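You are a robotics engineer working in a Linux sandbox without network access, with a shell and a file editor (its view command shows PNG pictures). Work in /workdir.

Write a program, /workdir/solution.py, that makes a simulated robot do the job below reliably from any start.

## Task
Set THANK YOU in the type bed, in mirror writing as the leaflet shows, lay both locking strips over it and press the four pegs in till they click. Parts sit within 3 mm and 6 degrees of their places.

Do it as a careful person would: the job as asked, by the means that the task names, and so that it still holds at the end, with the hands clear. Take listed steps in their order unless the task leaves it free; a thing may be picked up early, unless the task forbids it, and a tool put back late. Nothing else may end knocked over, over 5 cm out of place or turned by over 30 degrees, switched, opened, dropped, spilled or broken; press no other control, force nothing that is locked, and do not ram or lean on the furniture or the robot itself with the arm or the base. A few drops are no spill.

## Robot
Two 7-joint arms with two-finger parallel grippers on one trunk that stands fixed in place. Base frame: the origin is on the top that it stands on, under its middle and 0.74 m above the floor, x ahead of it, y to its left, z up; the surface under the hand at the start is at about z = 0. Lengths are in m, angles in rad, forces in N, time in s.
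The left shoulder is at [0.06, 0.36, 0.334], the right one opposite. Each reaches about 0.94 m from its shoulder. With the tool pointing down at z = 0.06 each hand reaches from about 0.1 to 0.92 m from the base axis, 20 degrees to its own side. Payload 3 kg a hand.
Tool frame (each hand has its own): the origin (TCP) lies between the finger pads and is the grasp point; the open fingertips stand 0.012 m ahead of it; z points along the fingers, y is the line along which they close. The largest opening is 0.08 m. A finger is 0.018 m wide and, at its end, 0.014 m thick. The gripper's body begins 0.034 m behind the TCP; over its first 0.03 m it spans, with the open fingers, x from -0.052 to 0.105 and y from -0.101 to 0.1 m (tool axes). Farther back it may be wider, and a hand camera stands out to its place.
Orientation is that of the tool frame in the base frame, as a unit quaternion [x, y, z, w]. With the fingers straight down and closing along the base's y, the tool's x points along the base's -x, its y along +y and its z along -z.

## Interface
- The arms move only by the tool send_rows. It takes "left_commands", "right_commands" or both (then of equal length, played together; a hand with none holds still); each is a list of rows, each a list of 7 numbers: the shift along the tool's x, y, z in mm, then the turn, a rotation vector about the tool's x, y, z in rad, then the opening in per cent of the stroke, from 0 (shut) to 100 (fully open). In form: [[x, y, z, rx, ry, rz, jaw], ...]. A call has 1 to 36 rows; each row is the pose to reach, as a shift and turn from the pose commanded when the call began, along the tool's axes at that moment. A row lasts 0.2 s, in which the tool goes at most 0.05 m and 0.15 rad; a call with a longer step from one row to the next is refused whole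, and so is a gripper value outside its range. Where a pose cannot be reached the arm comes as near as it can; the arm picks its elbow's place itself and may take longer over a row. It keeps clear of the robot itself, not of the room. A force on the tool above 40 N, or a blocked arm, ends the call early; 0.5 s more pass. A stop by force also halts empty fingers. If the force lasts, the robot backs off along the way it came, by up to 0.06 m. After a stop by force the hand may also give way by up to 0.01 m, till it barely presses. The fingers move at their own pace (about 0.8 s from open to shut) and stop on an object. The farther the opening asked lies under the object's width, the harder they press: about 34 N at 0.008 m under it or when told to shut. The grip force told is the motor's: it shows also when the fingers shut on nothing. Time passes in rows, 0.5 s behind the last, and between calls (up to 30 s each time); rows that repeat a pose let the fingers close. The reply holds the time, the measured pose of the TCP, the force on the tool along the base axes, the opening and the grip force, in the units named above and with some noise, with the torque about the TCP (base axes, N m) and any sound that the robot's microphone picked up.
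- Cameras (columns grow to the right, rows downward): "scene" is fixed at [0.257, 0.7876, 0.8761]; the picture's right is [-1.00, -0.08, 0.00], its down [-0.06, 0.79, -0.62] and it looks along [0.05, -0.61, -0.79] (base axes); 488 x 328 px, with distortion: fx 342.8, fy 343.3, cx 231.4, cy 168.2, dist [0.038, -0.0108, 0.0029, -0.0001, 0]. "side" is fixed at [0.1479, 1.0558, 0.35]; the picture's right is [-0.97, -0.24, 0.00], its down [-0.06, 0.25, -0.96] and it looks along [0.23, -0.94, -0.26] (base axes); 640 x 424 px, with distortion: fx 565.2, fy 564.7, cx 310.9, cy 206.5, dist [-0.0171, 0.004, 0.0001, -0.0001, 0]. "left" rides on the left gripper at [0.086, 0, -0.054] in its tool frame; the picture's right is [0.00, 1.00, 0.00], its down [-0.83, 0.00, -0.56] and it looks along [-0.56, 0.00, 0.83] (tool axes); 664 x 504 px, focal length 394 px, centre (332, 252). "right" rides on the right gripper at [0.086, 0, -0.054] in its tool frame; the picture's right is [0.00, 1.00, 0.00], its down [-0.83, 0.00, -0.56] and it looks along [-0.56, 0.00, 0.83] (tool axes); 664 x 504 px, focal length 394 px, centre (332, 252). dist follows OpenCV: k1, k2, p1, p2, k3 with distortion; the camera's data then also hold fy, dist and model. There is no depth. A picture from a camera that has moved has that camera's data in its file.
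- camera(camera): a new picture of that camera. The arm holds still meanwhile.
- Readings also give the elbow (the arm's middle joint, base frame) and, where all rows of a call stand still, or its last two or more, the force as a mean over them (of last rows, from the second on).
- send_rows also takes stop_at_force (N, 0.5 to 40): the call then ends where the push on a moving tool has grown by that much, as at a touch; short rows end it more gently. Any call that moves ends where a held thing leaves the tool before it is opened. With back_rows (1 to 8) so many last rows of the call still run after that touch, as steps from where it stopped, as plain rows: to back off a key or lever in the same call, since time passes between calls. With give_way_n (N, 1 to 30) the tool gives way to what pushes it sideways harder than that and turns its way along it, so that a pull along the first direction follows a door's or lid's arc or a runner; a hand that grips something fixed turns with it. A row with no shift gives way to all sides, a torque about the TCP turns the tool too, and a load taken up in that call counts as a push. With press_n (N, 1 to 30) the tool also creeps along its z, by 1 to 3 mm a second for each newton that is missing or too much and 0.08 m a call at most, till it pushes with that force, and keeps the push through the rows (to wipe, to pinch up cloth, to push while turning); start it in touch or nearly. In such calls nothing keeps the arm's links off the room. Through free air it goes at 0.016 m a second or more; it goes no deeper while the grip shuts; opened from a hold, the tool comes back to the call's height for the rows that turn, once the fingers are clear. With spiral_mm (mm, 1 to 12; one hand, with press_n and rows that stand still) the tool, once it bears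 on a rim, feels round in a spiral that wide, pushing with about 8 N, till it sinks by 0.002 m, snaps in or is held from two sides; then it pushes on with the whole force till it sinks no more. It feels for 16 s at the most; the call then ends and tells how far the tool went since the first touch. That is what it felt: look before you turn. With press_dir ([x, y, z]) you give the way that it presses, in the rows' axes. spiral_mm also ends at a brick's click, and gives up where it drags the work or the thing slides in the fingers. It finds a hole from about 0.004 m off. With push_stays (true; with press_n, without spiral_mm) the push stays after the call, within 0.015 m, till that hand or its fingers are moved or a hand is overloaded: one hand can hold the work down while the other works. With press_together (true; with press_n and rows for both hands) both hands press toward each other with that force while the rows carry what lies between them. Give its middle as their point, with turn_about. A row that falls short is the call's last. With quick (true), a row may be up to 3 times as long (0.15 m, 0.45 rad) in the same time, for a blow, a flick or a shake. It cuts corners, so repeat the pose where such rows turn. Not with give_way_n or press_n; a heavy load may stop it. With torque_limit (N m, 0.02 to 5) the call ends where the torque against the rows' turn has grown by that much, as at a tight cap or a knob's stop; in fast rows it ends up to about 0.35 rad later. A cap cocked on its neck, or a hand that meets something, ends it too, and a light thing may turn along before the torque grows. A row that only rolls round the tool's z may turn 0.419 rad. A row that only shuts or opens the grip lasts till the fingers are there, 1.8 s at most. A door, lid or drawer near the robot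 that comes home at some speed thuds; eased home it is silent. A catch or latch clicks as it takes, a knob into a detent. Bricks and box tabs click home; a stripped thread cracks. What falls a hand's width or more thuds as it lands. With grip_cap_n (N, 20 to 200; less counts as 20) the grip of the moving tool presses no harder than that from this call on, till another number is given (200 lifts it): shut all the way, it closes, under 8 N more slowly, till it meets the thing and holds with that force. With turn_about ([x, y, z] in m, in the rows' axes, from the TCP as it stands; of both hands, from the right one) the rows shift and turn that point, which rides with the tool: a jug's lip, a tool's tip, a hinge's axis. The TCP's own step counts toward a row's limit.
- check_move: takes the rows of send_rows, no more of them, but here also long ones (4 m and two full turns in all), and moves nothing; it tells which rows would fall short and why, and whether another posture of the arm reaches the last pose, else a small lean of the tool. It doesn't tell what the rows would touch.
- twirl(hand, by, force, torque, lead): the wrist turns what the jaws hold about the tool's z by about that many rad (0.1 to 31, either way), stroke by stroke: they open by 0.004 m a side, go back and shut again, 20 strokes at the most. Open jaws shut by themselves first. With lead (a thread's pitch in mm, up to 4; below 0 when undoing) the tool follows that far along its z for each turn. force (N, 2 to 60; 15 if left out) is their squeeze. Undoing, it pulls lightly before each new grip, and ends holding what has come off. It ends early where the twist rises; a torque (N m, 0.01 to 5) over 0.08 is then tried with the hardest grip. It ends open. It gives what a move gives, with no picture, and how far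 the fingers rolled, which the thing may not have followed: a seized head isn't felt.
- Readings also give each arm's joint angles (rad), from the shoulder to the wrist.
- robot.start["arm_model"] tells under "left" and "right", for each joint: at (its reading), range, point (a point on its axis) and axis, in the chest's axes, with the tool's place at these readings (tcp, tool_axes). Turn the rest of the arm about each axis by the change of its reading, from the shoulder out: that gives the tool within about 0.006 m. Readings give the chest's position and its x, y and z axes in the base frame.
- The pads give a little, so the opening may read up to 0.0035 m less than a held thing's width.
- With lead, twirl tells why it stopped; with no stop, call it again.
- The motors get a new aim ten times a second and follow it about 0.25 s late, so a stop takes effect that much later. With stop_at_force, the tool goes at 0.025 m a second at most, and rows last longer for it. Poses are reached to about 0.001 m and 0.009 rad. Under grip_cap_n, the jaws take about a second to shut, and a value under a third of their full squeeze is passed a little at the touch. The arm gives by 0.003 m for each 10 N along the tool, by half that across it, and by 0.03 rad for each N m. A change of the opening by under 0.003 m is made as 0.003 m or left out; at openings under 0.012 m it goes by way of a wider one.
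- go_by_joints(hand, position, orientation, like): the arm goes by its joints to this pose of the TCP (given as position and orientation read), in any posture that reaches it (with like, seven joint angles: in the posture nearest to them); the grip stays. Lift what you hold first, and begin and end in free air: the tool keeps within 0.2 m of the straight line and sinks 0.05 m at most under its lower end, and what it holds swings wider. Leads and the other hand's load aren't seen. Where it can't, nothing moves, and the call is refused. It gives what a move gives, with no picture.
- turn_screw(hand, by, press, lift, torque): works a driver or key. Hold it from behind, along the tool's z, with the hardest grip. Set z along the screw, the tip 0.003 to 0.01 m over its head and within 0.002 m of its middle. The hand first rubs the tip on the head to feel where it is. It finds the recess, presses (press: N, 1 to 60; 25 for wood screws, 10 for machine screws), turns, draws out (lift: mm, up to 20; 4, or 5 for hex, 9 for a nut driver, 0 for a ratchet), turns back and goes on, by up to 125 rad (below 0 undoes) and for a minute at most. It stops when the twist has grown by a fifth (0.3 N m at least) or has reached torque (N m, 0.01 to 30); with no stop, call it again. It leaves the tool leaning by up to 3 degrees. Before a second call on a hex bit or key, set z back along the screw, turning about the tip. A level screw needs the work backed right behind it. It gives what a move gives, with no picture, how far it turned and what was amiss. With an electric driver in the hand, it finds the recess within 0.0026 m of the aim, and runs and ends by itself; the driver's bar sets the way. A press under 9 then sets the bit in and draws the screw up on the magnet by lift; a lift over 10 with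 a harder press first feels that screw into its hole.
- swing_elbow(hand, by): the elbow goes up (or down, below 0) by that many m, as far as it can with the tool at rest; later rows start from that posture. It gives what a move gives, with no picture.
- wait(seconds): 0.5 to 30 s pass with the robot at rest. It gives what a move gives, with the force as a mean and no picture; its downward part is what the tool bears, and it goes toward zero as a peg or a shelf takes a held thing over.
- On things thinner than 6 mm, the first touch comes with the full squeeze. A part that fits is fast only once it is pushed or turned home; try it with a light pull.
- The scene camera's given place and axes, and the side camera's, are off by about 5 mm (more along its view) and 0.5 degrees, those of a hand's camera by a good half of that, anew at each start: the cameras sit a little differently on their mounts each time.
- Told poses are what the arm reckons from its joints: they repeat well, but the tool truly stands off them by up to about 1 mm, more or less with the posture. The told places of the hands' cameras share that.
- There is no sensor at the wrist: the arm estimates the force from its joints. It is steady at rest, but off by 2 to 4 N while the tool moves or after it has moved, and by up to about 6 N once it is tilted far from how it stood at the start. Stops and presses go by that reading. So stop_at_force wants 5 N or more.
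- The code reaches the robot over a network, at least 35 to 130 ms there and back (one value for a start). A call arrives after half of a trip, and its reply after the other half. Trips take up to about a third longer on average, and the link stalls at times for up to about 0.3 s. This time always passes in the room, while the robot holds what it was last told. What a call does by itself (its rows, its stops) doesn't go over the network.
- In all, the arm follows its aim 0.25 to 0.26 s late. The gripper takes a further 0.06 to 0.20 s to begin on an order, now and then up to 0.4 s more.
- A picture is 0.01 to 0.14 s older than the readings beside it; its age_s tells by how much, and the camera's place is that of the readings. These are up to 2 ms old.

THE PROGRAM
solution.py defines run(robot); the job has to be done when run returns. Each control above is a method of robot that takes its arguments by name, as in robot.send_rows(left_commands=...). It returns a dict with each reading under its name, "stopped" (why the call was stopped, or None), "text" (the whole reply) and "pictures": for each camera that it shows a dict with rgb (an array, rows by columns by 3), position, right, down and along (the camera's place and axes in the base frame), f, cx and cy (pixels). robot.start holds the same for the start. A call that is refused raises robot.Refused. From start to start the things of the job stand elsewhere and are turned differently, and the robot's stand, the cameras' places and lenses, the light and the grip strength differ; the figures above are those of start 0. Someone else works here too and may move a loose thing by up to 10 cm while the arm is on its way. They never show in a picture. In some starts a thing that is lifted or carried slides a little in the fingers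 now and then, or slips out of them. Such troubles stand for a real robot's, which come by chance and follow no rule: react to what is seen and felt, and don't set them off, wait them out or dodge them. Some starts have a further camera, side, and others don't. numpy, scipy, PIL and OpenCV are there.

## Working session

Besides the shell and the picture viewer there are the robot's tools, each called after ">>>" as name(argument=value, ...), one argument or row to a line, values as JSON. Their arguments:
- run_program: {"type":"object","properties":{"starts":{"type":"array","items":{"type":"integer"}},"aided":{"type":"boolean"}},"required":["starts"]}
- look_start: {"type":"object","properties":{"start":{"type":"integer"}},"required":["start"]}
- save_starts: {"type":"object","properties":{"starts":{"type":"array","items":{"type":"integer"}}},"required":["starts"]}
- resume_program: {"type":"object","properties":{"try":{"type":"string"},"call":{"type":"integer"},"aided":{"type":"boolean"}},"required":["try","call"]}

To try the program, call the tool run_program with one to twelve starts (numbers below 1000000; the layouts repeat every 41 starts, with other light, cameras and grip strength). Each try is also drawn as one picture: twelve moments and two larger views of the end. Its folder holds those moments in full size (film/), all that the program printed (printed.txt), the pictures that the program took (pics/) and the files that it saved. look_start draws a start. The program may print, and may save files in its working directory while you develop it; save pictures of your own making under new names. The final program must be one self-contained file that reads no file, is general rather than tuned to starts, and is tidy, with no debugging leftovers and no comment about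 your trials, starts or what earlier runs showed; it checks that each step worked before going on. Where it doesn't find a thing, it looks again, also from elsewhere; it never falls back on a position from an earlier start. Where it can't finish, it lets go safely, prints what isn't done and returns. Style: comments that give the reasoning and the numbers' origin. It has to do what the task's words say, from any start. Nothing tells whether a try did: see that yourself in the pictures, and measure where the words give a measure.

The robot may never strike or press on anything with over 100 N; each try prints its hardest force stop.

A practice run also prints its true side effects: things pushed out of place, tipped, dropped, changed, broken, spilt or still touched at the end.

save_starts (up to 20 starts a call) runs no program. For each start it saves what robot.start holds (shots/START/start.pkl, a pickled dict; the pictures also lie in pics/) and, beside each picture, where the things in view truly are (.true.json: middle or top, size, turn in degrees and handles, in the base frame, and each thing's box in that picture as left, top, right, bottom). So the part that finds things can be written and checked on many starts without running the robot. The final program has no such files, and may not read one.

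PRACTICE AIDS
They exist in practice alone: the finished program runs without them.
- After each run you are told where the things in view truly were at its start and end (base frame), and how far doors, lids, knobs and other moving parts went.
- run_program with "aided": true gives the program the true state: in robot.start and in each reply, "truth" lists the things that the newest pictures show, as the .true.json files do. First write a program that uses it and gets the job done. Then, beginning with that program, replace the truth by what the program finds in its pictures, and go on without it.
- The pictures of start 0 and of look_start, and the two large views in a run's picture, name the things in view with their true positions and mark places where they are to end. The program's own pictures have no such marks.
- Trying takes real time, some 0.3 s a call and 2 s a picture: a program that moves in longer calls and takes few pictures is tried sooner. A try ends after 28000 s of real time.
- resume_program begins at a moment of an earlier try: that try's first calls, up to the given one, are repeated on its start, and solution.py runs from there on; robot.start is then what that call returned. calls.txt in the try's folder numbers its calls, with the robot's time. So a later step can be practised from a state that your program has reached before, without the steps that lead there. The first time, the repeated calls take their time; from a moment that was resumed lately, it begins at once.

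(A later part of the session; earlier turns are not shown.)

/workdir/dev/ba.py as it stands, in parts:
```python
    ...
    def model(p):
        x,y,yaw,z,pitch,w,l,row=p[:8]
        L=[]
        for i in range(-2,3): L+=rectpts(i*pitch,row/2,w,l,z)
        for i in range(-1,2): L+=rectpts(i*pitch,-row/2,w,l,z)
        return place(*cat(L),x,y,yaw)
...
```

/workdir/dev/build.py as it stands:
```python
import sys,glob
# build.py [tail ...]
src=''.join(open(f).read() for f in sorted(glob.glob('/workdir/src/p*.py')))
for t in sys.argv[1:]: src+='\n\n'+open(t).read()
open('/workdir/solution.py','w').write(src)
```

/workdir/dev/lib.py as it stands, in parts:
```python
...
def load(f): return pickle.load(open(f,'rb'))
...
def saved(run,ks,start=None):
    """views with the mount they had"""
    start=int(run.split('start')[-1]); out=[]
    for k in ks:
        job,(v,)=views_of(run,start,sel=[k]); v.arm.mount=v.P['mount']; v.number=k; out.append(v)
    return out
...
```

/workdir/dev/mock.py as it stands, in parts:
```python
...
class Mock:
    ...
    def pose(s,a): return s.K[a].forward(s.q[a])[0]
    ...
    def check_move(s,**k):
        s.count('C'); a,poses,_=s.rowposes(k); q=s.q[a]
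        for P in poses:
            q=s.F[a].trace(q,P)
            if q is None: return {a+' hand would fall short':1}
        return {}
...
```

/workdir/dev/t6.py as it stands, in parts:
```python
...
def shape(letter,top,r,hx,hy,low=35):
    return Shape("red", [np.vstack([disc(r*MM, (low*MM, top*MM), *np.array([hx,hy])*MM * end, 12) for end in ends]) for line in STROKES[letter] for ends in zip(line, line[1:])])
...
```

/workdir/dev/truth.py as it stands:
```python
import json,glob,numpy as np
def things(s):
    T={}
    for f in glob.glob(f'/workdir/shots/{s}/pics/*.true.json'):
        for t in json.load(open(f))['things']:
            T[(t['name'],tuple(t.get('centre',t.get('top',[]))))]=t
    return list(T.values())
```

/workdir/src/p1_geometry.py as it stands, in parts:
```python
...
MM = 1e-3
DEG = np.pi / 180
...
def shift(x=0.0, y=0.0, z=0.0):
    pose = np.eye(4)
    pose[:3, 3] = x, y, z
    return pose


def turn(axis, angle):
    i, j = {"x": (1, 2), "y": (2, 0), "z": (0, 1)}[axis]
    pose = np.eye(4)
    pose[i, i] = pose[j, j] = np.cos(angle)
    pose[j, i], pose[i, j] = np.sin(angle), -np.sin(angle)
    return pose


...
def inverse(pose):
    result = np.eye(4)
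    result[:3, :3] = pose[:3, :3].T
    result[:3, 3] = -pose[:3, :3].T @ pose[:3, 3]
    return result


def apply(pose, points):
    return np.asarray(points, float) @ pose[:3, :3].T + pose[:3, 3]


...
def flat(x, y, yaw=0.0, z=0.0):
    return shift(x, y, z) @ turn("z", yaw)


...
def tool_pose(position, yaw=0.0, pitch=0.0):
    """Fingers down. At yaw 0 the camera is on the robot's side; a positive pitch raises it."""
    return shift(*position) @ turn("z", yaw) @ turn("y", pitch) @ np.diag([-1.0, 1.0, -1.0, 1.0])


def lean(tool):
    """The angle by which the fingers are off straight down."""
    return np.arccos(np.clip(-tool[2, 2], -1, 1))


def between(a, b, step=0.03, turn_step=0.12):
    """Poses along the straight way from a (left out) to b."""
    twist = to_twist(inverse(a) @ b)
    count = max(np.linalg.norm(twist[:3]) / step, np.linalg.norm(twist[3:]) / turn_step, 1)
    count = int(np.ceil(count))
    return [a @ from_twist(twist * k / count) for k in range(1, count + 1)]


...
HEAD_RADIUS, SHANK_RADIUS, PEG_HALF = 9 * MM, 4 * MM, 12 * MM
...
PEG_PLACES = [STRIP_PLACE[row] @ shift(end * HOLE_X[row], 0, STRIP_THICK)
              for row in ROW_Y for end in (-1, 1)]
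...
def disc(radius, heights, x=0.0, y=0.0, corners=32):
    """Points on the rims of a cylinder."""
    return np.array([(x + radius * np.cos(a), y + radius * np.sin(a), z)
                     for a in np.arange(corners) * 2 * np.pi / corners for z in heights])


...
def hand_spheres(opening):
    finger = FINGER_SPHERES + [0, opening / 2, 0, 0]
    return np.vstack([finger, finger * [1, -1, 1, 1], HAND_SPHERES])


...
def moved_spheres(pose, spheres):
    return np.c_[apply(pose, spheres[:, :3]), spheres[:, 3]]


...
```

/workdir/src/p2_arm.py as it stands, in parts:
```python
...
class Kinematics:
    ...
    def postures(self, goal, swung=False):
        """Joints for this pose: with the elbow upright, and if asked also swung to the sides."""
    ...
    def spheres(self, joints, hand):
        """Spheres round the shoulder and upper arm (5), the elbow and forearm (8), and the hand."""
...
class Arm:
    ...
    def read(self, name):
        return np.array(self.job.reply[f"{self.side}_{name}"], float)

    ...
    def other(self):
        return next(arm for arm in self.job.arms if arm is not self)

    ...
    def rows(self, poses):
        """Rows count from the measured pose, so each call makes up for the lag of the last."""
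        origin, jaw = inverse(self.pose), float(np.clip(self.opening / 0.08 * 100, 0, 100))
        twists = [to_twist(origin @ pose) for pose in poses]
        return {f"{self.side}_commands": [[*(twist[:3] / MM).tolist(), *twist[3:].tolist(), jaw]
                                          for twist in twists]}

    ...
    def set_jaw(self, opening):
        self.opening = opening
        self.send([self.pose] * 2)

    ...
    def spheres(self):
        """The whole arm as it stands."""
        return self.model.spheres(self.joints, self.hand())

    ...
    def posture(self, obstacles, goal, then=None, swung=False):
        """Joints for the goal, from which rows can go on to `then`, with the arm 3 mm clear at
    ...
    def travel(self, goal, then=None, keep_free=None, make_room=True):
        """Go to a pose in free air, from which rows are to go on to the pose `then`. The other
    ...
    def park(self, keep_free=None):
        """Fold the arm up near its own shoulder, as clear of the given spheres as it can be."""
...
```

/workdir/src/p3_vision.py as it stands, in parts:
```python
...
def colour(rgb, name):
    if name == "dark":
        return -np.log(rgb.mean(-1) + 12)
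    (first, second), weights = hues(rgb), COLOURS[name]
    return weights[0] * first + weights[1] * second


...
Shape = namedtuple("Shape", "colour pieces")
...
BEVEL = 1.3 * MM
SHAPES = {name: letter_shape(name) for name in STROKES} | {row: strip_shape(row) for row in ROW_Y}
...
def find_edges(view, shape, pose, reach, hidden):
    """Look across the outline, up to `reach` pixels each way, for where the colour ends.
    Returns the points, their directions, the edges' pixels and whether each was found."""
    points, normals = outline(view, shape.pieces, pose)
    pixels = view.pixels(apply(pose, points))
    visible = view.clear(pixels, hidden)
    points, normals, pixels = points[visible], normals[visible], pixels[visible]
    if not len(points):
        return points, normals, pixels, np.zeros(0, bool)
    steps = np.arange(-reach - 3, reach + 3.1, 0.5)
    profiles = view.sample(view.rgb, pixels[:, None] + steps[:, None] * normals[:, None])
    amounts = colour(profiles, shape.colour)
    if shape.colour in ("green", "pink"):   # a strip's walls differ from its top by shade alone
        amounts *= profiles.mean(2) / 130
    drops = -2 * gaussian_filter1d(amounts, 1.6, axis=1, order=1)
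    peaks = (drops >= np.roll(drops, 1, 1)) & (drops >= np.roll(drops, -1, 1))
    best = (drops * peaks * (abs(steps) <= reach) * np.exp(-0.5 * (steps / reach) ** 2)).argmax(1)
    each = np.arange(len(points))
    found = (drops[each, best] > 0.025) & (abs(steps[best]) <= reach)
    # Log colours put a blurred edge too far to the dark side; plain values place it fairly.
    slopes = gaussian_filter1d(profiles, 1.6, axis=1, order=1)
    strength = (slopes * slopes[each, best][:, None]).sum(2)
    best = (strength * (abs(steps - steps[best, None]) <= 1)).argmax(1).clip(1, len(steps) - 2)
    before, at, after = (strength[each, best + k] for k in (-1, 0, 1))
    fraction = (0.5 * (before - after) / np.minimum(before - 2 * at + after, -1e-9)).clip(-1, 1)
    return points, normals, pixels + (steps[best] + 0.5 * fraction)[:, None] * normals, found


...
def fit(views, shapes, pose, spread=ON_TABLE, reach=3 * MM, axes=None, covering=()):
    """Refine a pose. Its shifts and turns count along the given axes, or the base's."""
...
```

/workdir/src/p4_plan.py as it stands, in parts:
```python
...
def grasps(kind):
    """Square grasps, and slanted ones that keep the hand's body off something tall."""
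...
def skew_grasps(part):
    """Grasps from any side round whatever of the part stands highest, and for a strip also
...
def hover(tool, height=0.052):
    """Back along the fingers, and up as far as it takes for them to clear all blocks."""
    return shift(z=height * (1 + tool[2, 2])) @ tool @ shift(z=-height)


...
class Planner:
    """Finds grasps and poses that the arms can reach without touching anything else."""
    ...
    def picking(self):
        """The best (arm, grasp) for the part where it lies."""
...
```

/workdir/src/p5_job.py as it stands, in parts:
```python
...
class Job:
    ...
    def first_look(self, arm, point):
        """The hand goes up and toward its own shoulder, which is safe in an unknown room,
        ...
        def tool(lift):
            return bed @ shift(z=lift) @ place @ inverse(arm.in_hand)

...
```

View /workdir/pics/m.png

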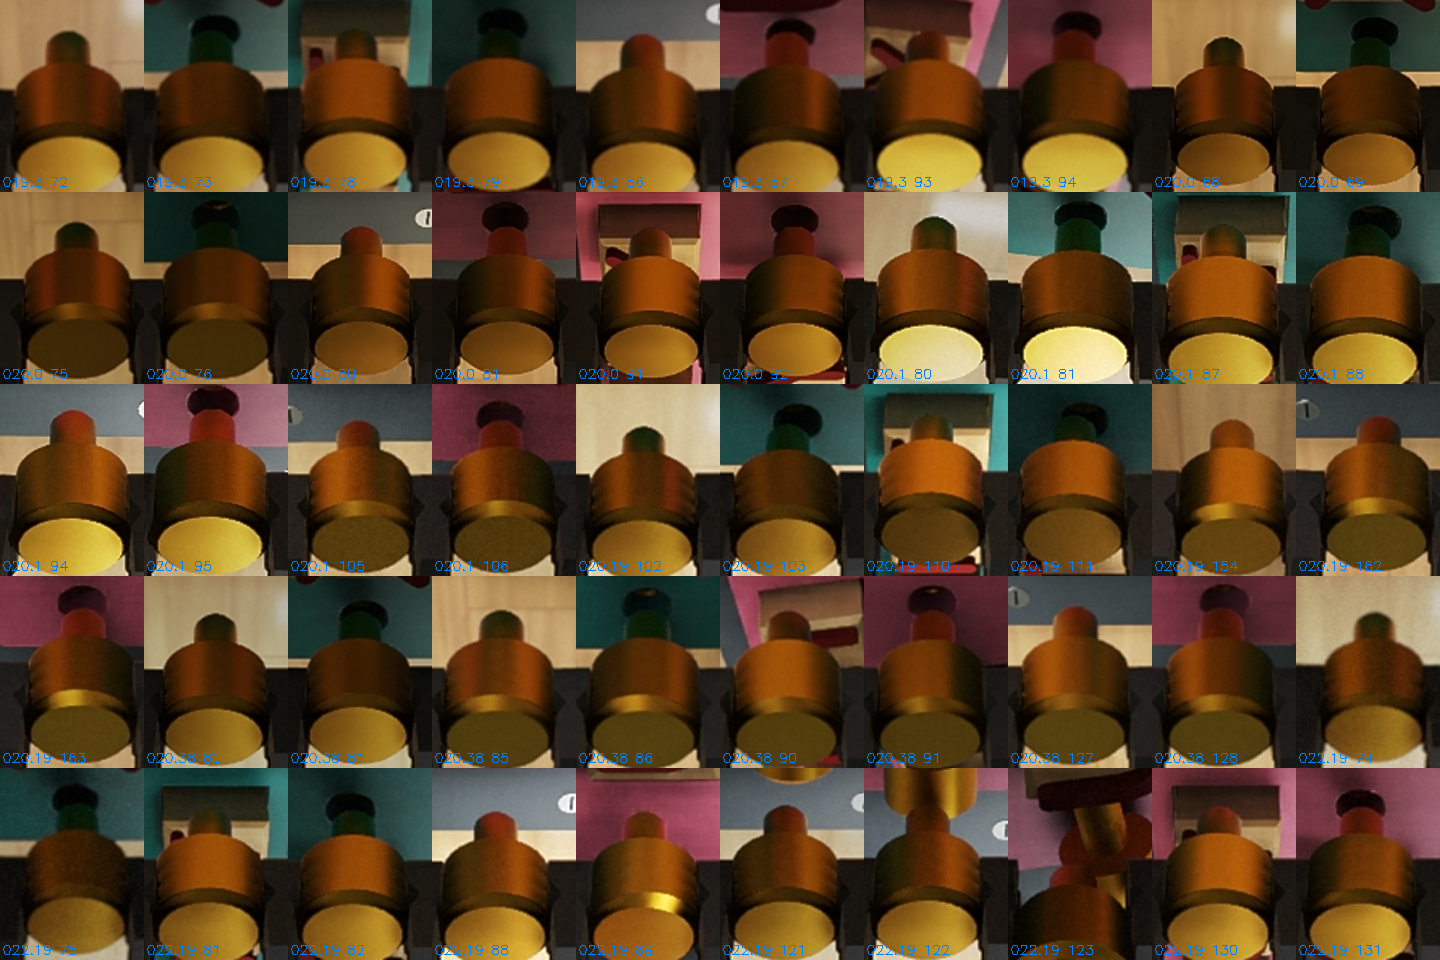

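```bash
cd /workdir; python - <<'E'
s=open('src/p3_vision.py').read()
old=s[s.index("    amounts = colour(profiles, shape.colour)\n"):s.index("    peaks = (drops")]
new='''    if shape.colour == "any":
        drops = np.linalg.norm(gaussian_filter1d(np.log(profiles + 12), 1.6, axis=1, order=1), axis=2)
    else:
        amounts = colour(profiles, shape.colour)
        if shape.colour in ("green", "pink"):   # a strip's walls differ from its top by shade alone
            amounts *= profiles.mean(2) / 130
        drops = -2 * gaussian_filter1d(amounts, 1.6, axis=1, order=1)
'''
s=s.replace(old,new)
open('src/p3_vision.py','w').write(s)
E
cat > /tmp/a.py <<'E'
exec(open('dev/lib.py').read())
H=load('/tmp/heldpegs.pkl'); ims=[]
SH=[Shape('any',SHAPES['peg'].pieces),Shape('any',[disc(HEAD_RADIUS-BEVEL,[PEG_HALF])])]
G=grasps('peg')
for run,k,t,z in H:
    if z>-0.5: continue
    v,=saved(run,[k]); ih=v.P['held'][1]
    v.fingers=[]
    nominal=shift(z=0.0145)@turn('x',np.pi)
    spread = (4 * MM, 0.7 * MM, 3 * MM, 0.01, 0.12, 0.01)
    res=[]
    for slid in [np.eye(4),shift(z=5*MM)]+[shift(x) for x in (-6 * MM, 6 * MM)] + [turn("y", a) for a in (-0.5, -0.25, 0.25, 0.5)]:
        f=fit([v],SH,v.tool@slid@nominal,spread,3*MM,axes=v.tool)
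        p=inverse(v.tool)@f.pose; res.append((round(float(f.agreement),2),np.round(apply(p,(0,0,0.008))*1000-[0,0,6.5],1).tolist(),round(float(np.degrees(np.arctan2(p[0,2],-p[2,2]))))))
    b=max(res); wrong=[r for r in res if abs(r[2]-b[2])>8]
    print(run[5:],k,'first',res[0],'best',b,'rival',max(wrong) if wrong else None)
E
python /tmp/a.py
```

```text
019_start3 72 first (0.95, [-2.1, -0.8, 1.5], -2) best (0.95, [-2.0, -0.8, 1.4], -2) rival (0.29, [-3.7, -0.8, -1.7], 24)
019_start3 73 first (0.93, [-2.1, -0.9, 1.3], -2) best (0.96, [-1.9, -1.0, 1.2], -2) rival (0.43, [-0.3, -0.8, -2.7], 15)
019_start3 78 first (0.63, [-0.8, -1.1, 0.8], 0) best (0.77, [-2.1, -1.2, 1.9], -1) rival (0.47, [-2.2, -0.8, -0.9], 16)
019_start3 79 first (0.87, [-1.2, -1.1, 1.3], -1) best (0.87, [-1.2, -1.1, 1.3], -1) rival (0.57, [-4.7, -1.1, 1.5], 13)
019_start3 86 first (0.9, [-2.3, -1.1, 0.7], -2) best (0.91, [-2.1, -1.1, 0.7], -2) rival (0.32, [-2.1, -0.9, -2.4], 16)
019_start3 87 first (0.89, [-2.1, -1.1, 0.8], -2) best (0.92, [-1.9, -1.1, 0.7], -3) rival (0.4, [-2.4, -0.8, -1.8], 14)
019_start3 93 first (0.78, [-1.2, -1.3, 0.8], 0) best (0.8, [-1.5, -1.3, 1.0], 0) rival (0.42, [-7.7, -0.6, 3.4], 12)
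019_start3 94 first (0.86, [-0.4, -1.2, 0.2], 0) best (0.86, [-0.4, -1.2, 0.2], 0) rival (0.53, [-6.7, -0.7, 2.6], 12)
020_start0 68 first (0.93, [-2.3, -0.2, 1.5], -3) best (0.93, [-1.9, -0.2, 1.3], -3) rival (0.46, [-1.2, -0.1, -2.0], 13)
020_start0 69 first (0.93, [-2.0, 0.1, 1.2], -3) best (0.95, [-2.1, 0.1, 1.3], -3) rival (0.46, [-1.2, 0.2, -2.1], 12)
020_start0 75 first (0.93, [-0.3, 0.5, 1.1], -1) best (0.95, [-0.1, 0.5, 1.0], -1) rival (0.74, [0.6, 0.6, 1.2], 10)
020_start0 76 first (0.9, [0.5, -0.1, 0.6], -1) best (0.9, [0.6, -0.1, 0.5], -1) rival (0.76, [1.8, -0.1, 0.4], 9)
020_start0 80 first (0.91, [-0.9, -0.2, 0.9], -2) best (0.91, [-0.7, -0.2, 0.7], -3) rival (0.67, [-0.9, -0.3, 1.6], 8)
020_start0 81 first (0.88, [-0.8, 0.4, 1.0], -3) best (0.89, [-1.0, 0.4, 1.1], -2) rival (0.39, [-0.2, 0.2, 4.8], -11)
020_start0 91 first (0.93, [-0.5, 0.3, 0.2], -3) best (0.93, [-0.5, 0.3, 0.2], -3) rival (0.54, [-3.9, 0.3, 0.4], 11)
020_start0 92 first (0.86, [-0.4, 0.1, 0.3], -3) best (0.86, [-0.2, 0.1, 0.2], -3) rival (0.52, [-4.9, -0.1, 2.0], 7)
020_start1 80 first (0.93, [-1.5, -0.8, 1.6], -3) best (0.94, [-1.5, -0.8, 1.6], -3) rival (0.69, [-0.8, -0.8, 1.9], 7)
020_start1 81 first (0.92, [-1.5, -0.7, 1.4], -3) best (0.92, [-1.3, -0.7, 1.3], -4) rival (0.45, [-2.7, -0.4, -0.4], 12)
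020_start1 87 first (0.83, [-2.0, -0.4, 0.4], -2) best (0.86, [-1.7, -0.4, 0.3], -2) rival (0.61, [-2.4, -0.3, -0.8], 7)
020_start1 88 first (0.92, [-1.2, -0.6, 0.1], -2) best (0.94, [-1.0, -0.6, 0.0], -3) rival (0.69, [-2.1, -0.6, -1.7], 13)
020_start1 94 first (0.97, [-1.2, -0.3, 1.2], -3) best (0.97, [-1.2, -0.3, 1.2], -3) rival (0.76, [-1.3, -0.3, 2.0], 7)
020_start1 95 first (0.96, [-1.0, -0.9, 1.4], -3) best (0.96, [-0.8, -0.9, 1.3], -3) rival (0.34, [-1.8, -0.8, -3.1], 27)
020_start1 105 first (0.89, [-0.9, -0.4, 0.3], -2) best (0.89, [-0.7, -0.4, 0.2], -2) rival (0.78, [-0.5, -0.4, 0.7], 10)
020_start1 106 first (0.9, [-0.2, -0.6, -0.1], -2) best (0.91, [-0.1, -0.6, -0.2], -2) rival (0.77, [-0.8, -0.6, 1.0], 10)
020_start19 102 first (0.95, [-3.0, -1.2, 0.9], 0) best (0.96, [-3.2, -1.2, 1.1], 0) rival (0.47, [1.5, -0.5, 3.7], -36)
020_start19 103 first (0.96, [-2.4, -1.0, 0.9], -1) best (0.96, [-2.3, -1.0, 0.8], -1) rival (0.49, [-4.0, -1.0, -0.1], 11)
020_start19 110 first (0.67, [1.8, -0.9, -0.7], 1) best (0.83, [-2.0, -1.1, 2.9], -2) rival (0.53, [-1.9, -0.9, 0.6], 11)
020_start19 111 first (0.66, [2.0, -1.2, -1.0], 1) best (0.88, [-1.6, -1.4, 2.4], -2) rival (0.51, [-3.8, -1.2, -1.1], 29)
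020_start19 154 first (0.88, [-1.8, 1.0, 0.9], -3) best (0.88, [-1.6, 1.0, 0.7], -3) rival (0.78, [-1.2, 0.8, 1.2], 8)
020_start19 162 first (0.88, [-1.3, 1.3, 1.4], -2) best (0.88, [-1.3, 1.3, 1.4], -2) rival (0.69, [-1.0, 1.2, 1.9], 8)
020_start19 163 first (0.88, [-0.9, 1.0, 1.2], -3) best (0.88, [-0.7, 1.0, 1.1], -3) rival (0.75, [-1.9, 1.1, 2.7], 10)
020_start38 80 first (0.94, [-1.1, -0.6, 0.5], -2) best (0.94, [-0.9, -0.6, 0.3], -3) rival (0.43, [-3.9, -0.5, 0.3], 11)
020_start38 81 first (0.91, [-0.7, -0.6, 0.4], -3) best (0.92, [-0.4, -0.6, 0.2], -3) rival (0.44, [-3.2, -0.5, 0.2], 10)
020_start38 85 first (0.91, [-0.3, -1.2, -0.1], -2) best (0.91, [-0.1, -1.2, -0.2], -2) rival (0.76, [-0.7, -1.2, 0.9], 10)
020_start38 86 first (0.92, [-0.2, -1.0, -0.2], -2) best (0.92, [-0.0, -0.9, -0.3], -2) rival (0.76, [-0.8, -1.0, 0.9], 10)
020_start38 90 first (0.88, [-2.0, -1.1, 1.0], -2) best (0.91, [-1.8, -1.1, 0.8], -3) rival (0.44, [-6.3, -1.0, 2.2], 9)
020_start38 91 first (0.91, [-1.2, -0.9, 0.5], -2) best (0.91, [-1.1, -0.9, 0.4], -3) rival (0.73, [-2.4, -1.0, 2.0], 9)
020_start38 127 first (0.88, [-1.2, -1.1, 1.1], -3) best (0.88, [-1.1, -1.1, 1.0], -3) rival (0.79, [-1.6, -1.1, 2.1], 8)
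020_start38 128 first (0.84, [-0.9, -0.8, 0.7], -3) best (0.84, [-0.8, -0.8, 0.6], -3) rival (0.72, [-2.1, -0.8, 2.2], 9)
022_start19 74 first (0.88, [-0.3, 0.6, 0.2], -1) best (0.88, [-0.3, 0.6, 0.2], -1) rival (0.66, [7.9, 0.7, -4.0], 12)
022_start19 75 first (0.94, [0.4, 0.3, -0.1], -1) best (0.94, [0.4, 0.3, -0.1], -1) rival (0.42, [1.8, 0.2, 0.2], -16)
022_start19 81 first (0.88, [-1.5, -1.4, 0.0], 0) best (0.88, [-1.4, -1.4, -0.0], 0) rival (0.57, [-4.5, -1.1, 0.6], 10)
022_start19 82 first (0.89, [-1.4, -1.2, -0.2], 0) best (0.89, [-1.4, -1.2, -0.1], 0) rival (0.56, [-0.2, -0.9, -3.5], 12)
022_start19 88 first (0.9, [-2.6, -1.6, 0.1], -1) best (0.92, [-2.7, -1.6, 0.2], -1) rival (0.68, [-3.2, -1.6, 1.2], 11)
022_start19 89 first (0.88, [-2.1, -0.8, -0.4], -1) best (0.88, [-1.9, -0.8, -0.4], -1) rival (0.77, [-2.5, -0.8, 0.7], 11)
022_start19 121 first (0.92, [-2.0, -1.3, 0.8], -2) best (0.92, [-1.8, -1.3, 0.7], -2) rival (0.37, [-2.3, -1.2, -1.6], 13)
022_start19 122 first (0.93, [-1.2, -1.6, 0.5], -2) best (0.95, [-1.3, -1.6, 0.6], -2) rival (0.47, [3.6, -0.7, -0.1], -19)
022_start19 123 first (0.49, [1.6, -1.0, -0.6], 7) best (0.54, [5.9, -0.5, -1.6], -7) rival (0.49, [1.6, -1.0, -0.6], 7)
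022_start19 130 first (0.9, [-0.8, -1.0, -0.3], -1) best (0.9, [-0.6, -1.0, -0.5], -1) rival (0.57, [-1.7, -1.0, -2.2], 13)
022_start19 131 first (0.92, [-0.7, -1.4, -0.7], -1) best (0.92, [-0.7, -1.4, -0.7], -1) rival (0.49, [-5.7, -0.9, 0.9], 29)
```

```bash
cd /workdir; cat > /tmp/a.py <<'E'
exec(open('dev/lib.py').read())
H=load('/tmp/heldpegs.pkl'); V=[]
for run,k,t,z in H:
    if z>-0.5 or k==123: continue
    v,=saved(run,[k]); v.fingers=[]; V.append(v)
V=V[::2]+V[1::4]
nominal=shift(z=0.0145)@turn('x',np.pi)
def shapes(p):
    R,rt,bh,lb,sr,sl,tb=np.array(p)*MM
    head=np.vstack([disc(R-lb,[0]),disc(R,(lb,PEG_HALF-bh)),disc(rt,[PEG_HALF])])
    shank=np.vstack([disc(sr,(MM,tb-sl)),disc(sr-tb,[-sl])])
    return [Shape('any',[head,shank]),Shape('any',[disc(rt,[PEG_HALF])]),Shape('any',[np.vstack([disc(R,[PEG_HALF-bh]),disc(rt,[PEG_HALF])])])]
def ev(p,spread=(4 * MM, 0.7 * MM, 3 * MM, 0.01, 0.12, 0.01)):
    o=[]
    for v in V:
        f=fit([v],shapes(p),v.tool@shift(-0.001,-0.0006,0.0006)@nominal,spread,2*MM,axes=v.tool); q=inverse(v.tool)@f.pose
        o.append([f.agreement,*(apply(q,(0,0,0.008))*1000-[0,0,6.5]),np.degrees(np.arctan2(q[0,2],-q[2,2])),apply(q,(0,0,-0.012))[0]*1000])
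    return np.median(o,0),np.mean(o,0)[0]
p=[9,7.7,1.3,0,4,12,1.3]; print(p,*ev(p))
for i,ds in enumerate([(-.2,.1),(-.3,.3),(-.3,.3),(.4,.8),(-.2,.2),(-.6,.6),(-.6,.6)]):
    for d in ds:
        q=list(p); q[i]+=d; print(np.round(q,1),*ev(q))
E
python /tmp/a.py
```

```text
[9, 7.7, 1.3, 0, 4, 12, 1.3] [ 0.894 -1.284 -0.853  0.849 -1.836 -0.462] 0.8758330843505614
[ 8.8  7.7  1.3  0.   4.  12.   1.3] [ 0.842 -0.916 -0.862  0.699 -2.012 -0.206] 0.8386149320259404
[ 9.1  7.7  1.3  0.   4.  12.   1.3] [ 0.886 -1.441 -0.857  1.004 -1.693 -0.642] 0.872554283080599
[ 9.   7.4  1.3  0.   4.  12.   1.3] [ 0.886 -0.355 -0.842  0.201 -0.782 -0.014] 0.8693443383881311
[ 9.   8.   1.3  0.   4.  12.   1.3] [ 0.811 -2.156 -0.847  1.596 -2.797 -0.952] 0.7908495565589765
[ 9.   7.7  1.   0.   4.  12.   1.3] [ 0.818 -1.344 -0.864  0.931 -1.861 -0.567] 0.8062974093508444
[ 9.   7.7  1.6  0.   4.  12.   1.3] [ 0.886 -1.322 -0.86   0.847 -2.147 -0.419] 0.8833423163475392
[ 9.   7.7  1.3  0.4  4.  12.   1.3] [ 0.858 -1.201 -0.861  0.854 -1.857 -0.346] 0.851769169522508
[ 9.   7.7  1.3  0.8  4.  12.   1.3] [ 0.828 -1.304 -0.866  0.882 -1.868 -0.472] 0.8174906249533115
[ 9.   7.7  1.3  0.   3.8 12.   1.3] [ 0.887 -0.975 -0.86   0.65  -1.998 -0.167] 0.8782781486879516
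[ 9.   7.7  1.3  0.   4.2 12.   1.3] [ 0.871 -1.54  -0.877  1.108 -1.649 -0.855] 0.868089959693013
[ 9.   7.7  1.3  0.   4.  11.4  1.3] [ 0.856 -0.863 -0.851  0.619 -1.888 -0.181] 0.849258490017831
[ 9.   7.7  1.3  0.   4.  12.6  1.3] [ 0.887 -1.974 -0.89   1.367 -1.237 -1.485] 0.8729078876368743
[ 9.   7.7  1.3  0.   4.  12.   0.7] [ 0.887 -1.99  -0.889  1.479 -1.262 -1.477] 0.8765656577911097
[ 9.   7.7  1.3  0.   4.  12.   1.9] [ 0.864 -0.863 -0.85   0.583 -2.044 -0.164] 0.8513294837521432
```

```bash
cd /workdir; cat > /tmp/a.py <<'E'
exec(open('dev/lib.py').read())
H=load('/tmp/heldpegs.pkl')
b=1.5*MM
top=disc(HEAD_RADIUS-b,[PEG_HALF]); cap=np.vstack([disc(HEAD_RADIUS,[PEG_HALF-b]),top])
P=[np.vstack([disc(HEAD_RADIUS,[0]),cap]),np.vstack([disc(SHANK_RADIUS,(MM,b-PEG_HALF)),disc(SHANK_RADIUS-b,[-PEG_HALF])])]
SH=[Shape('any',P),Shape('any',[top]),Shape('any',[cap])]
for mask in (1,0):
  o=[]
  for run,k,t,z in H:
    if z>-0.5: continue
    v,=saved(run,[k])
    if not mask: v.fingers=[]
    nominal=shift(z=0.0145)@turn('x',np.pi)
    spread = (4 * MM, 0.7 * MM, 3 * MM, 0.01, 0.12, 0.01)
    res=[]
    for slid in [np.eye(4),shift(z=5*MM)]+[shift(x) for x in (-6 * MM, 6 * MM)] + [turn("y", a) for a in (-0.5, -0.25, 0.25, 0.5)]:
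        f=fit([v],SH,v.tool@slid@nominal,spread,3*MM,axes=v.tool)
        p=inverse(v.tool)@f.pose; res.append((round(float(f.agreement),2),*np.round(apply(p,(0,0,0.008))*1000-[0,0,6.5],1).tolist(),round(float(np.degrees(np.arctan2(p[0,2],-p[2,2])))),f.seen))
    b_=max(res); wrong=[r for r in res if abs(r[4]-b_[4])>7]
    if k==123: print(res)
    else: o.append([res[0][0],*b_,max(wrong)[0] if wrong else 0])
  o=np.array(o); print(mask,'\n',np.percentile(o,[0,10,50,90,100],axis=0))
E
python /tmp/a.py
```

```text
[(0.51, 0.7, 1.1, -0.3, 3, 76), (0.48, 6.9, -0.6, -1.2, 6, 71), (0.23, -8.8, 0.3, 2.9, -3, 87), (0.47, 10.8, -0.5, -4.2, 4, 73), (0.22, -4.8, -0.2, 1.7, 28, 68), (0.47, -5.3, -0.3, 4.0, 14, 76), (0.53, 4.5, 0.5, -1.5, -13, 81), (0.52, 5.7, 0.3, -3.0, -19, 85)]
1 
 [[ 0.67   0.68  -2.    -1.6   -5.5   -3.    67.     0.26 ]
 [ 0.852  0.86  -1.14  -1.3   -1.2   -2.2   73.     0.374]
 [ 0.96   0.96  -0.2   -0.9    0.    -1.    75.     0.64 ]
 [ 0.99   0.992  1.42   0.42   0.62   1.    77.     0.782]
 [ 1.     1.     7.7    1.3    0.9    5.    80.     0.84 ]]
[(0.42, 0.2, 0.0, -0.0, 4, 130), (0.47, 3.4, -0.9, 0.8, 2, 130), (0.27, -8.7, -0.3, 2.0, 1, 132), (0.46, 7.2, -0.6, -1.9, 0, 130), (0.32, -7.6, -0.6, 3.5, 36, 120), (0.49, -5.1, -0.5, 4.0, 14, 127), (0.5, 3.7, 0.1, -1.0, -14, 135), (0.47, 1.9, -1.0, -0.0, -17, 137)]
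0 
 [[  0.64    0.64   -2.2    -1.6    -1.2    -3.    130.      0.32 ]
 [  0.808   0.828  -1.34   -1.3    -0.8    -2.    132.      0.368]
 [  0.87    0.88   -0.4    -0.8     0.1    -1.    132.      0.59 ]
 [  0.92    0.92    0.6     0.42    0.82    0.    133.      0.69 ]
 [  0.95    0.95    1.2     1.3     2.2     3.    133.      0.72 ]]
```

```bash
cd /workdir; tail -n 5 /tmp/m0.txt | cut -c1-300; cat > /tmp/a.py <<'E'
import sys; sys.argv=['x']
exec(open('dev/mock.py').read().split("if __name__")[0])
for k in (10,22,24):
    W=Mock(k,1,0); job=Job(W); T=job.table; T.bed,T.leaflet,T.rack=W.T.bed,W.T.leaflet,W.T.rack
    for a in job.arms: a.bed=T.bed
    T.parts=[p for p in W.T.parts if p.name in('peg','E','L')]
    for p in T.parts:
        if p.name!='peg': continue
        pl=Planner(job,p,PEG_PLACES[0])
        try: pl.picking(); continue
        except Setback: pass
        print(k,p.pose[:3,3],'axis',p.pose[:3,2],'shoulders',[a.model.shoulder for a in job.arms])
        res=[]
        for g in grasps('peg')+list(skew_grasps(p)):
            tool=p.pose@g.tool
            if lean(tool)>62*DEG or lean(p.pose@g.square)>48*DEG: continue
            hand=hand_spheres(g.opening)
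            gap=min(pl.obstacles.gap(moved_spheres(hover(tool,h),hand)) for h in (0,.02,.052))
            st=min(pl.stand.gap(moved_spheres(hover(tool,h),hand)) for h in (0,.02,.052))
            res.append((round(gap*1000,1),round(st*1000,1),g.hold,round(lean(tool)/DEG),tool[:3,2].round(2).tolist(),tool[:3,0].round(2).tolist(),tool))
        res.sort(key=lambda r:-r[0])
        for r in res[:8]: print('  ',r[:-1],[a.posture(pl.room,hover(r[-1]),r[-1],True) is not None for a in job.arms],[len(list(a.model.postures(r[-1],True))) for a in job.arms])
E
python /tmp/a.py
```

```text
34 OK t727 cpu19 J162 P162 Pcali6 Psurv13 R218 Pinsp3 | J arm:36 J hand:19 J other:38 R arm:36 J load:15 | ~H ~A ~K ~peg ('missing', ['O'])
35 OK t705 cpu19 J159 P157 Pcali6 Psurv12 R208 Pinsp3 | J arm:17 J hand:3@0 J other:30 R arm:5@330 J load:14 | ~H ~Y ~O 
36 OK t718 cpu19 J162 P157 Pcali6 Psurv12 R208 Pinsp3 | J arm:9 J hand:14 J other:6@44 R arm:9 J load:14 | ~N ~K ~Y 
37 OK t626 cpu16 J134 P150 Pcali6 Psurv13 R188 Pinsp3 | J arm:37 J hand:15 J other:42 R arm:37 J load:15 | ~N 
38 OK t711 cpu17 J151 P159 Pcali6 Psurv10 R218 Pinsp3 | J arm:13 J hand:-0@4 J other:37 R arm:10 J load:14 | ~T ~H ~K ~U 
10 [0.089 0.013 0.009] axis [-0.731 -0.682  0.   ] shoulders [array([0.06 , 0.36 , 0.334]), array([ 0.06 , -0.36 ,  0.334])]
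   (np.float64(1.2), np.float64(1.2), 'skew', 52, [-0.56, -0.56, -0.62], [-0.44, -0.44, 0.79]) [True, True] [11, 13]
   (np.float64(1.2), np.float64(1.2), 'skew', 52, [-0.56, 0.56, -0.62], [-0.44, 0.44, 0.79]) [True, True] [13, 13]
   (np.float64(0.9), np.float64(0.9), 'skew', 52, [-0.68, -0.39, -0.62], [-0.53, -0.31, 0.79]) [True, True] [12, 13]
   (np.float64(0.6), np.float64(0.6), 'skew', 52, [-0.39, -0.68, -0.62], [-0.31, -0.53, 0.79]) [False, True] [0, 13]
   (np.float64(0.2), np.float64(0.2), 'skew', 52, [-0.76, -0.2, -0.62], [-0.59, -0.16, 0.79]) [True, True] [13, 13]
   (np.float64(-0.2), np.float64(-0.2), 'skew', 52, [-0.68, 0.39, -0.62], [-0.53, 0.31, 0.79]) [True, True] [13, 13]
   (np.float64(-0.4), np.float64(-0.4), 'skew', 52, [-0.79, -0.0, -0.62], [-0.62, -0.0, 0.79]) [True, True] [13, 13]
   (np.float64(-0.7), np.float64(-0.7), 'skew', 52, [-0.76, 0.2, -0.62], [-0.59, 0.16, 0.79]) [True, True] [13, 13]
24 [ 0.075 -0.015  0.009] axis [ 0.974 -0.225  0.   ] shoulders [array([0.06 , 0.36 , 0.334]), array([ 0.06 , -0.36 ,  0.334])]
   (np.float64(-3.5), np.float64(-3.5), 'skew', 52, [-0.76, -0.2, -0.62], [-0.59, -0.16, 0.79]) [True, True] [13, 13]
   (np.float64(-3.5), np.float64(-3.5), 'skew', 52, [-0.68, 0.39, -0.62], [-0.53, 0.31, 0.79]) [True, True] [13, 12]
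   (np.float64(-3.6), np.float64(-3.6), 'skew', 52, [-0.79, -0.0, -0.62], [-0.62, 0.0, 0.79]) [True, True] [13, 13]
   (np.float64(-3.6), np.float64(-3.6), 'skew', 52, [-0.76, 0.2, -0.62], [-0.59, 0.16, 0.79]) [True, True] [13, 13]
   (np.float64(-4.5), np.float64(-2.3), 'upper', 40, [-0.62, -0.14, -0.77], [0.75, -0.38, -0.54]) [True, True] [10, 12]
   (np.float64(-4.9), np.float64(1.0), 'skew', 60, [-0.87, 0.0, -0.5], [-0.5, 0.0, 0.87]) [True, True] [13, 13]
   (np.float64(-4.9), np.float64(0.9), 'skew', 60, [-0.84, -0.22, -0.5], [-0.48, -0.13, 0.87]) [True, True] [13, 13]
   (np.float64(-4.9), np.float64(-4.9), 'skew', 52, [-0.68, -0.39, -0.62], [-0.53, -0.31, 0.79]) [True, True] [13, 13]
```

```bash
cd /workdir; cat > dev/tail_probe.py <<'E'
import pickle,re
def run(robot):
    job = Job(robot); L, R = job.arms
    job.table.leaflet = flat(0.664, 0.2, -90 * DEG) @ shift(y=-0.0965)
    for arm in job.arms: job.first_look(arm, (0.4, 0.05))
    rnd = np.random.default_rng(1); out = []
    for actor in (L, R):
        actor.other.park(actor.spheres()); actor.set_jaw(0.03)
        for yaw0, pitch0 in ((0, 50), (np.pi, -30), (0, 0), (np.pi, 0)):
            try: actor.travel(tool_pose((0.22, 0.03 * actor.outward, 0.09), yaw0, -pitch0 * DEG if 0 else pitch0 * DEG))
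            except Setback as e: print(actor.side, yaw0, pitch0, e); continue
            n = 0
            for _ in range(200):
                b = rnd.uniform(-40, 40) * DEG; z = rnd.choice([0.014, 0.018, 0.03])
                yaw = yaw0 + b + rnd.uniform(-25, 25) * DEG; pitch = (pitch0 + rnd.uniform(-10, 10)) * DEG
                r0 = 0.21 if (yaw0, pitch0) == (0, 0) else 0.15
                poses = [tool_pose((*(r * np.array([np.cos(b), np.sin(b)])), z), yaw, pitch) for r in np.linspace(r0, r0 - 0.1, 26)]
                lead = between(actor.pose, poses[0], 0.05, 0.2)[-10:-1]
                try: r = robot.check_move(**actor.rows(lead + poses))
                except robot.Refused: continue
                n += 1
                out.append((actor.side, actor.joints, actor.other.joints, lead, poses, r.get(actor.side + ' hand would fall short')))
                if n == (60 if pitch0 == 50 else 20): break
        actor.park()
    pickle.dump(out, open('probe.pkl', 'wb'))
E
python dev/build.py dev/tail_probe.py; python - <<'E'
exec(open('/workdir/dev/lib.py').read())
print(tool_pose((0,0,0),0,50*DEG)[:3,:3])
E
```

```text
[[-0.643  0.    -0.766]
 [ 0.     1.     0.   ]
 [ 0.766  0.    -0.643]]
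```

>>> run_program(
  starts=[0],
)

```text
start 0: the program ran to its end; ended at 83 s after 266 calls; force stops 0; side effects: none; picture: runs/023_start0/film.png
truly, at the start (base frame, m): letter t block middle [0.382, 0.247, 0.019], turned -94.0 degrees; letter h block middle [0.29, -0.015, 0.019], turned 174.0 degrees; letter a block middle [0.429, 0.376, 0.019], turned 89.0 degrees; letter n block middle [0.449, -0.023, 0.019], turned 23.0 degrees; letter k block middle [0.141, 0.199, 0.019], turned -81.0 degrees; long locking strip middle [0.33, 0.424, 0.004], turned 95.0 degrees; letter y block middle [0.264, -0.176, 0.019], turned -162.0 degrees; letter o block middle [0.187, 0.322, 0.019], turned -32.0 degrees; letter u block middle [0.08, 0.042, 0.019], turned 19.0 degrees; short locking strip middle [0.417, 0.127, 0.004], turned -38.0 degrees; locking peg middle [0.452, 0.255, 0.009], turned 30.0 degrees; locking peg middle [0.341, 0.222, 0.009], turned 92.0 degrees; locking peg middle [0.077, -0.214, 0.009], turned 158.0 degrees; locking peg middle [0.515, -0.07, 0.009], turned -60.0 degrees; leaflet middle [0.605, 0.252, 0.133], turned -91.0 degrees; carton of blank cards middle [0.64, -0.47, 0.035], turned -83.0 degrees
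truly, at the end (base frame, m): letter t block middle [0.382, 0.247, 0.019], turned -94.0 degrees; letter h block middle [0.29, -0.015, 0.019], turned 174.0 degrees; letter a block middle [0.429, 0.376, 0.019], turned 89.0 degrees; letter n block middle [0.449, -0.023, 0.019], turned 23.0 degrees; letter k block middle [0.141, 0.199, 0.019], turned -81.0 degrees; long locking strip middle [0.33, 0.424, 0.004], turned 95.0 degrees; letter y block middle [0.264, -0.176, 0.019], turned -162.0 degrees; letter o block middle [0.187, 0.322, 0.019], turned -32.0 degrees; letter u block middle [0.08, 0.042, 0.019], turned 19.0 degrees; short locking strip middle [0.417, 0.127, 0.004], turned -38.0 degrees; locking peg middle [0.452, 0.255, 0.009], turned 30.0 degrees; locking peg middle [0.341, 0.222, 0.009], turned 92.0 degrees; locking peg middle [0.077, -0.214, 0.009], turned 158.0 degrees; locking peg middle [0.515, -0.07, 0.009], turned -60.0 degrees; letter e block middle [0.235, 0.46, 0.019], turned -75.0 degrees
```

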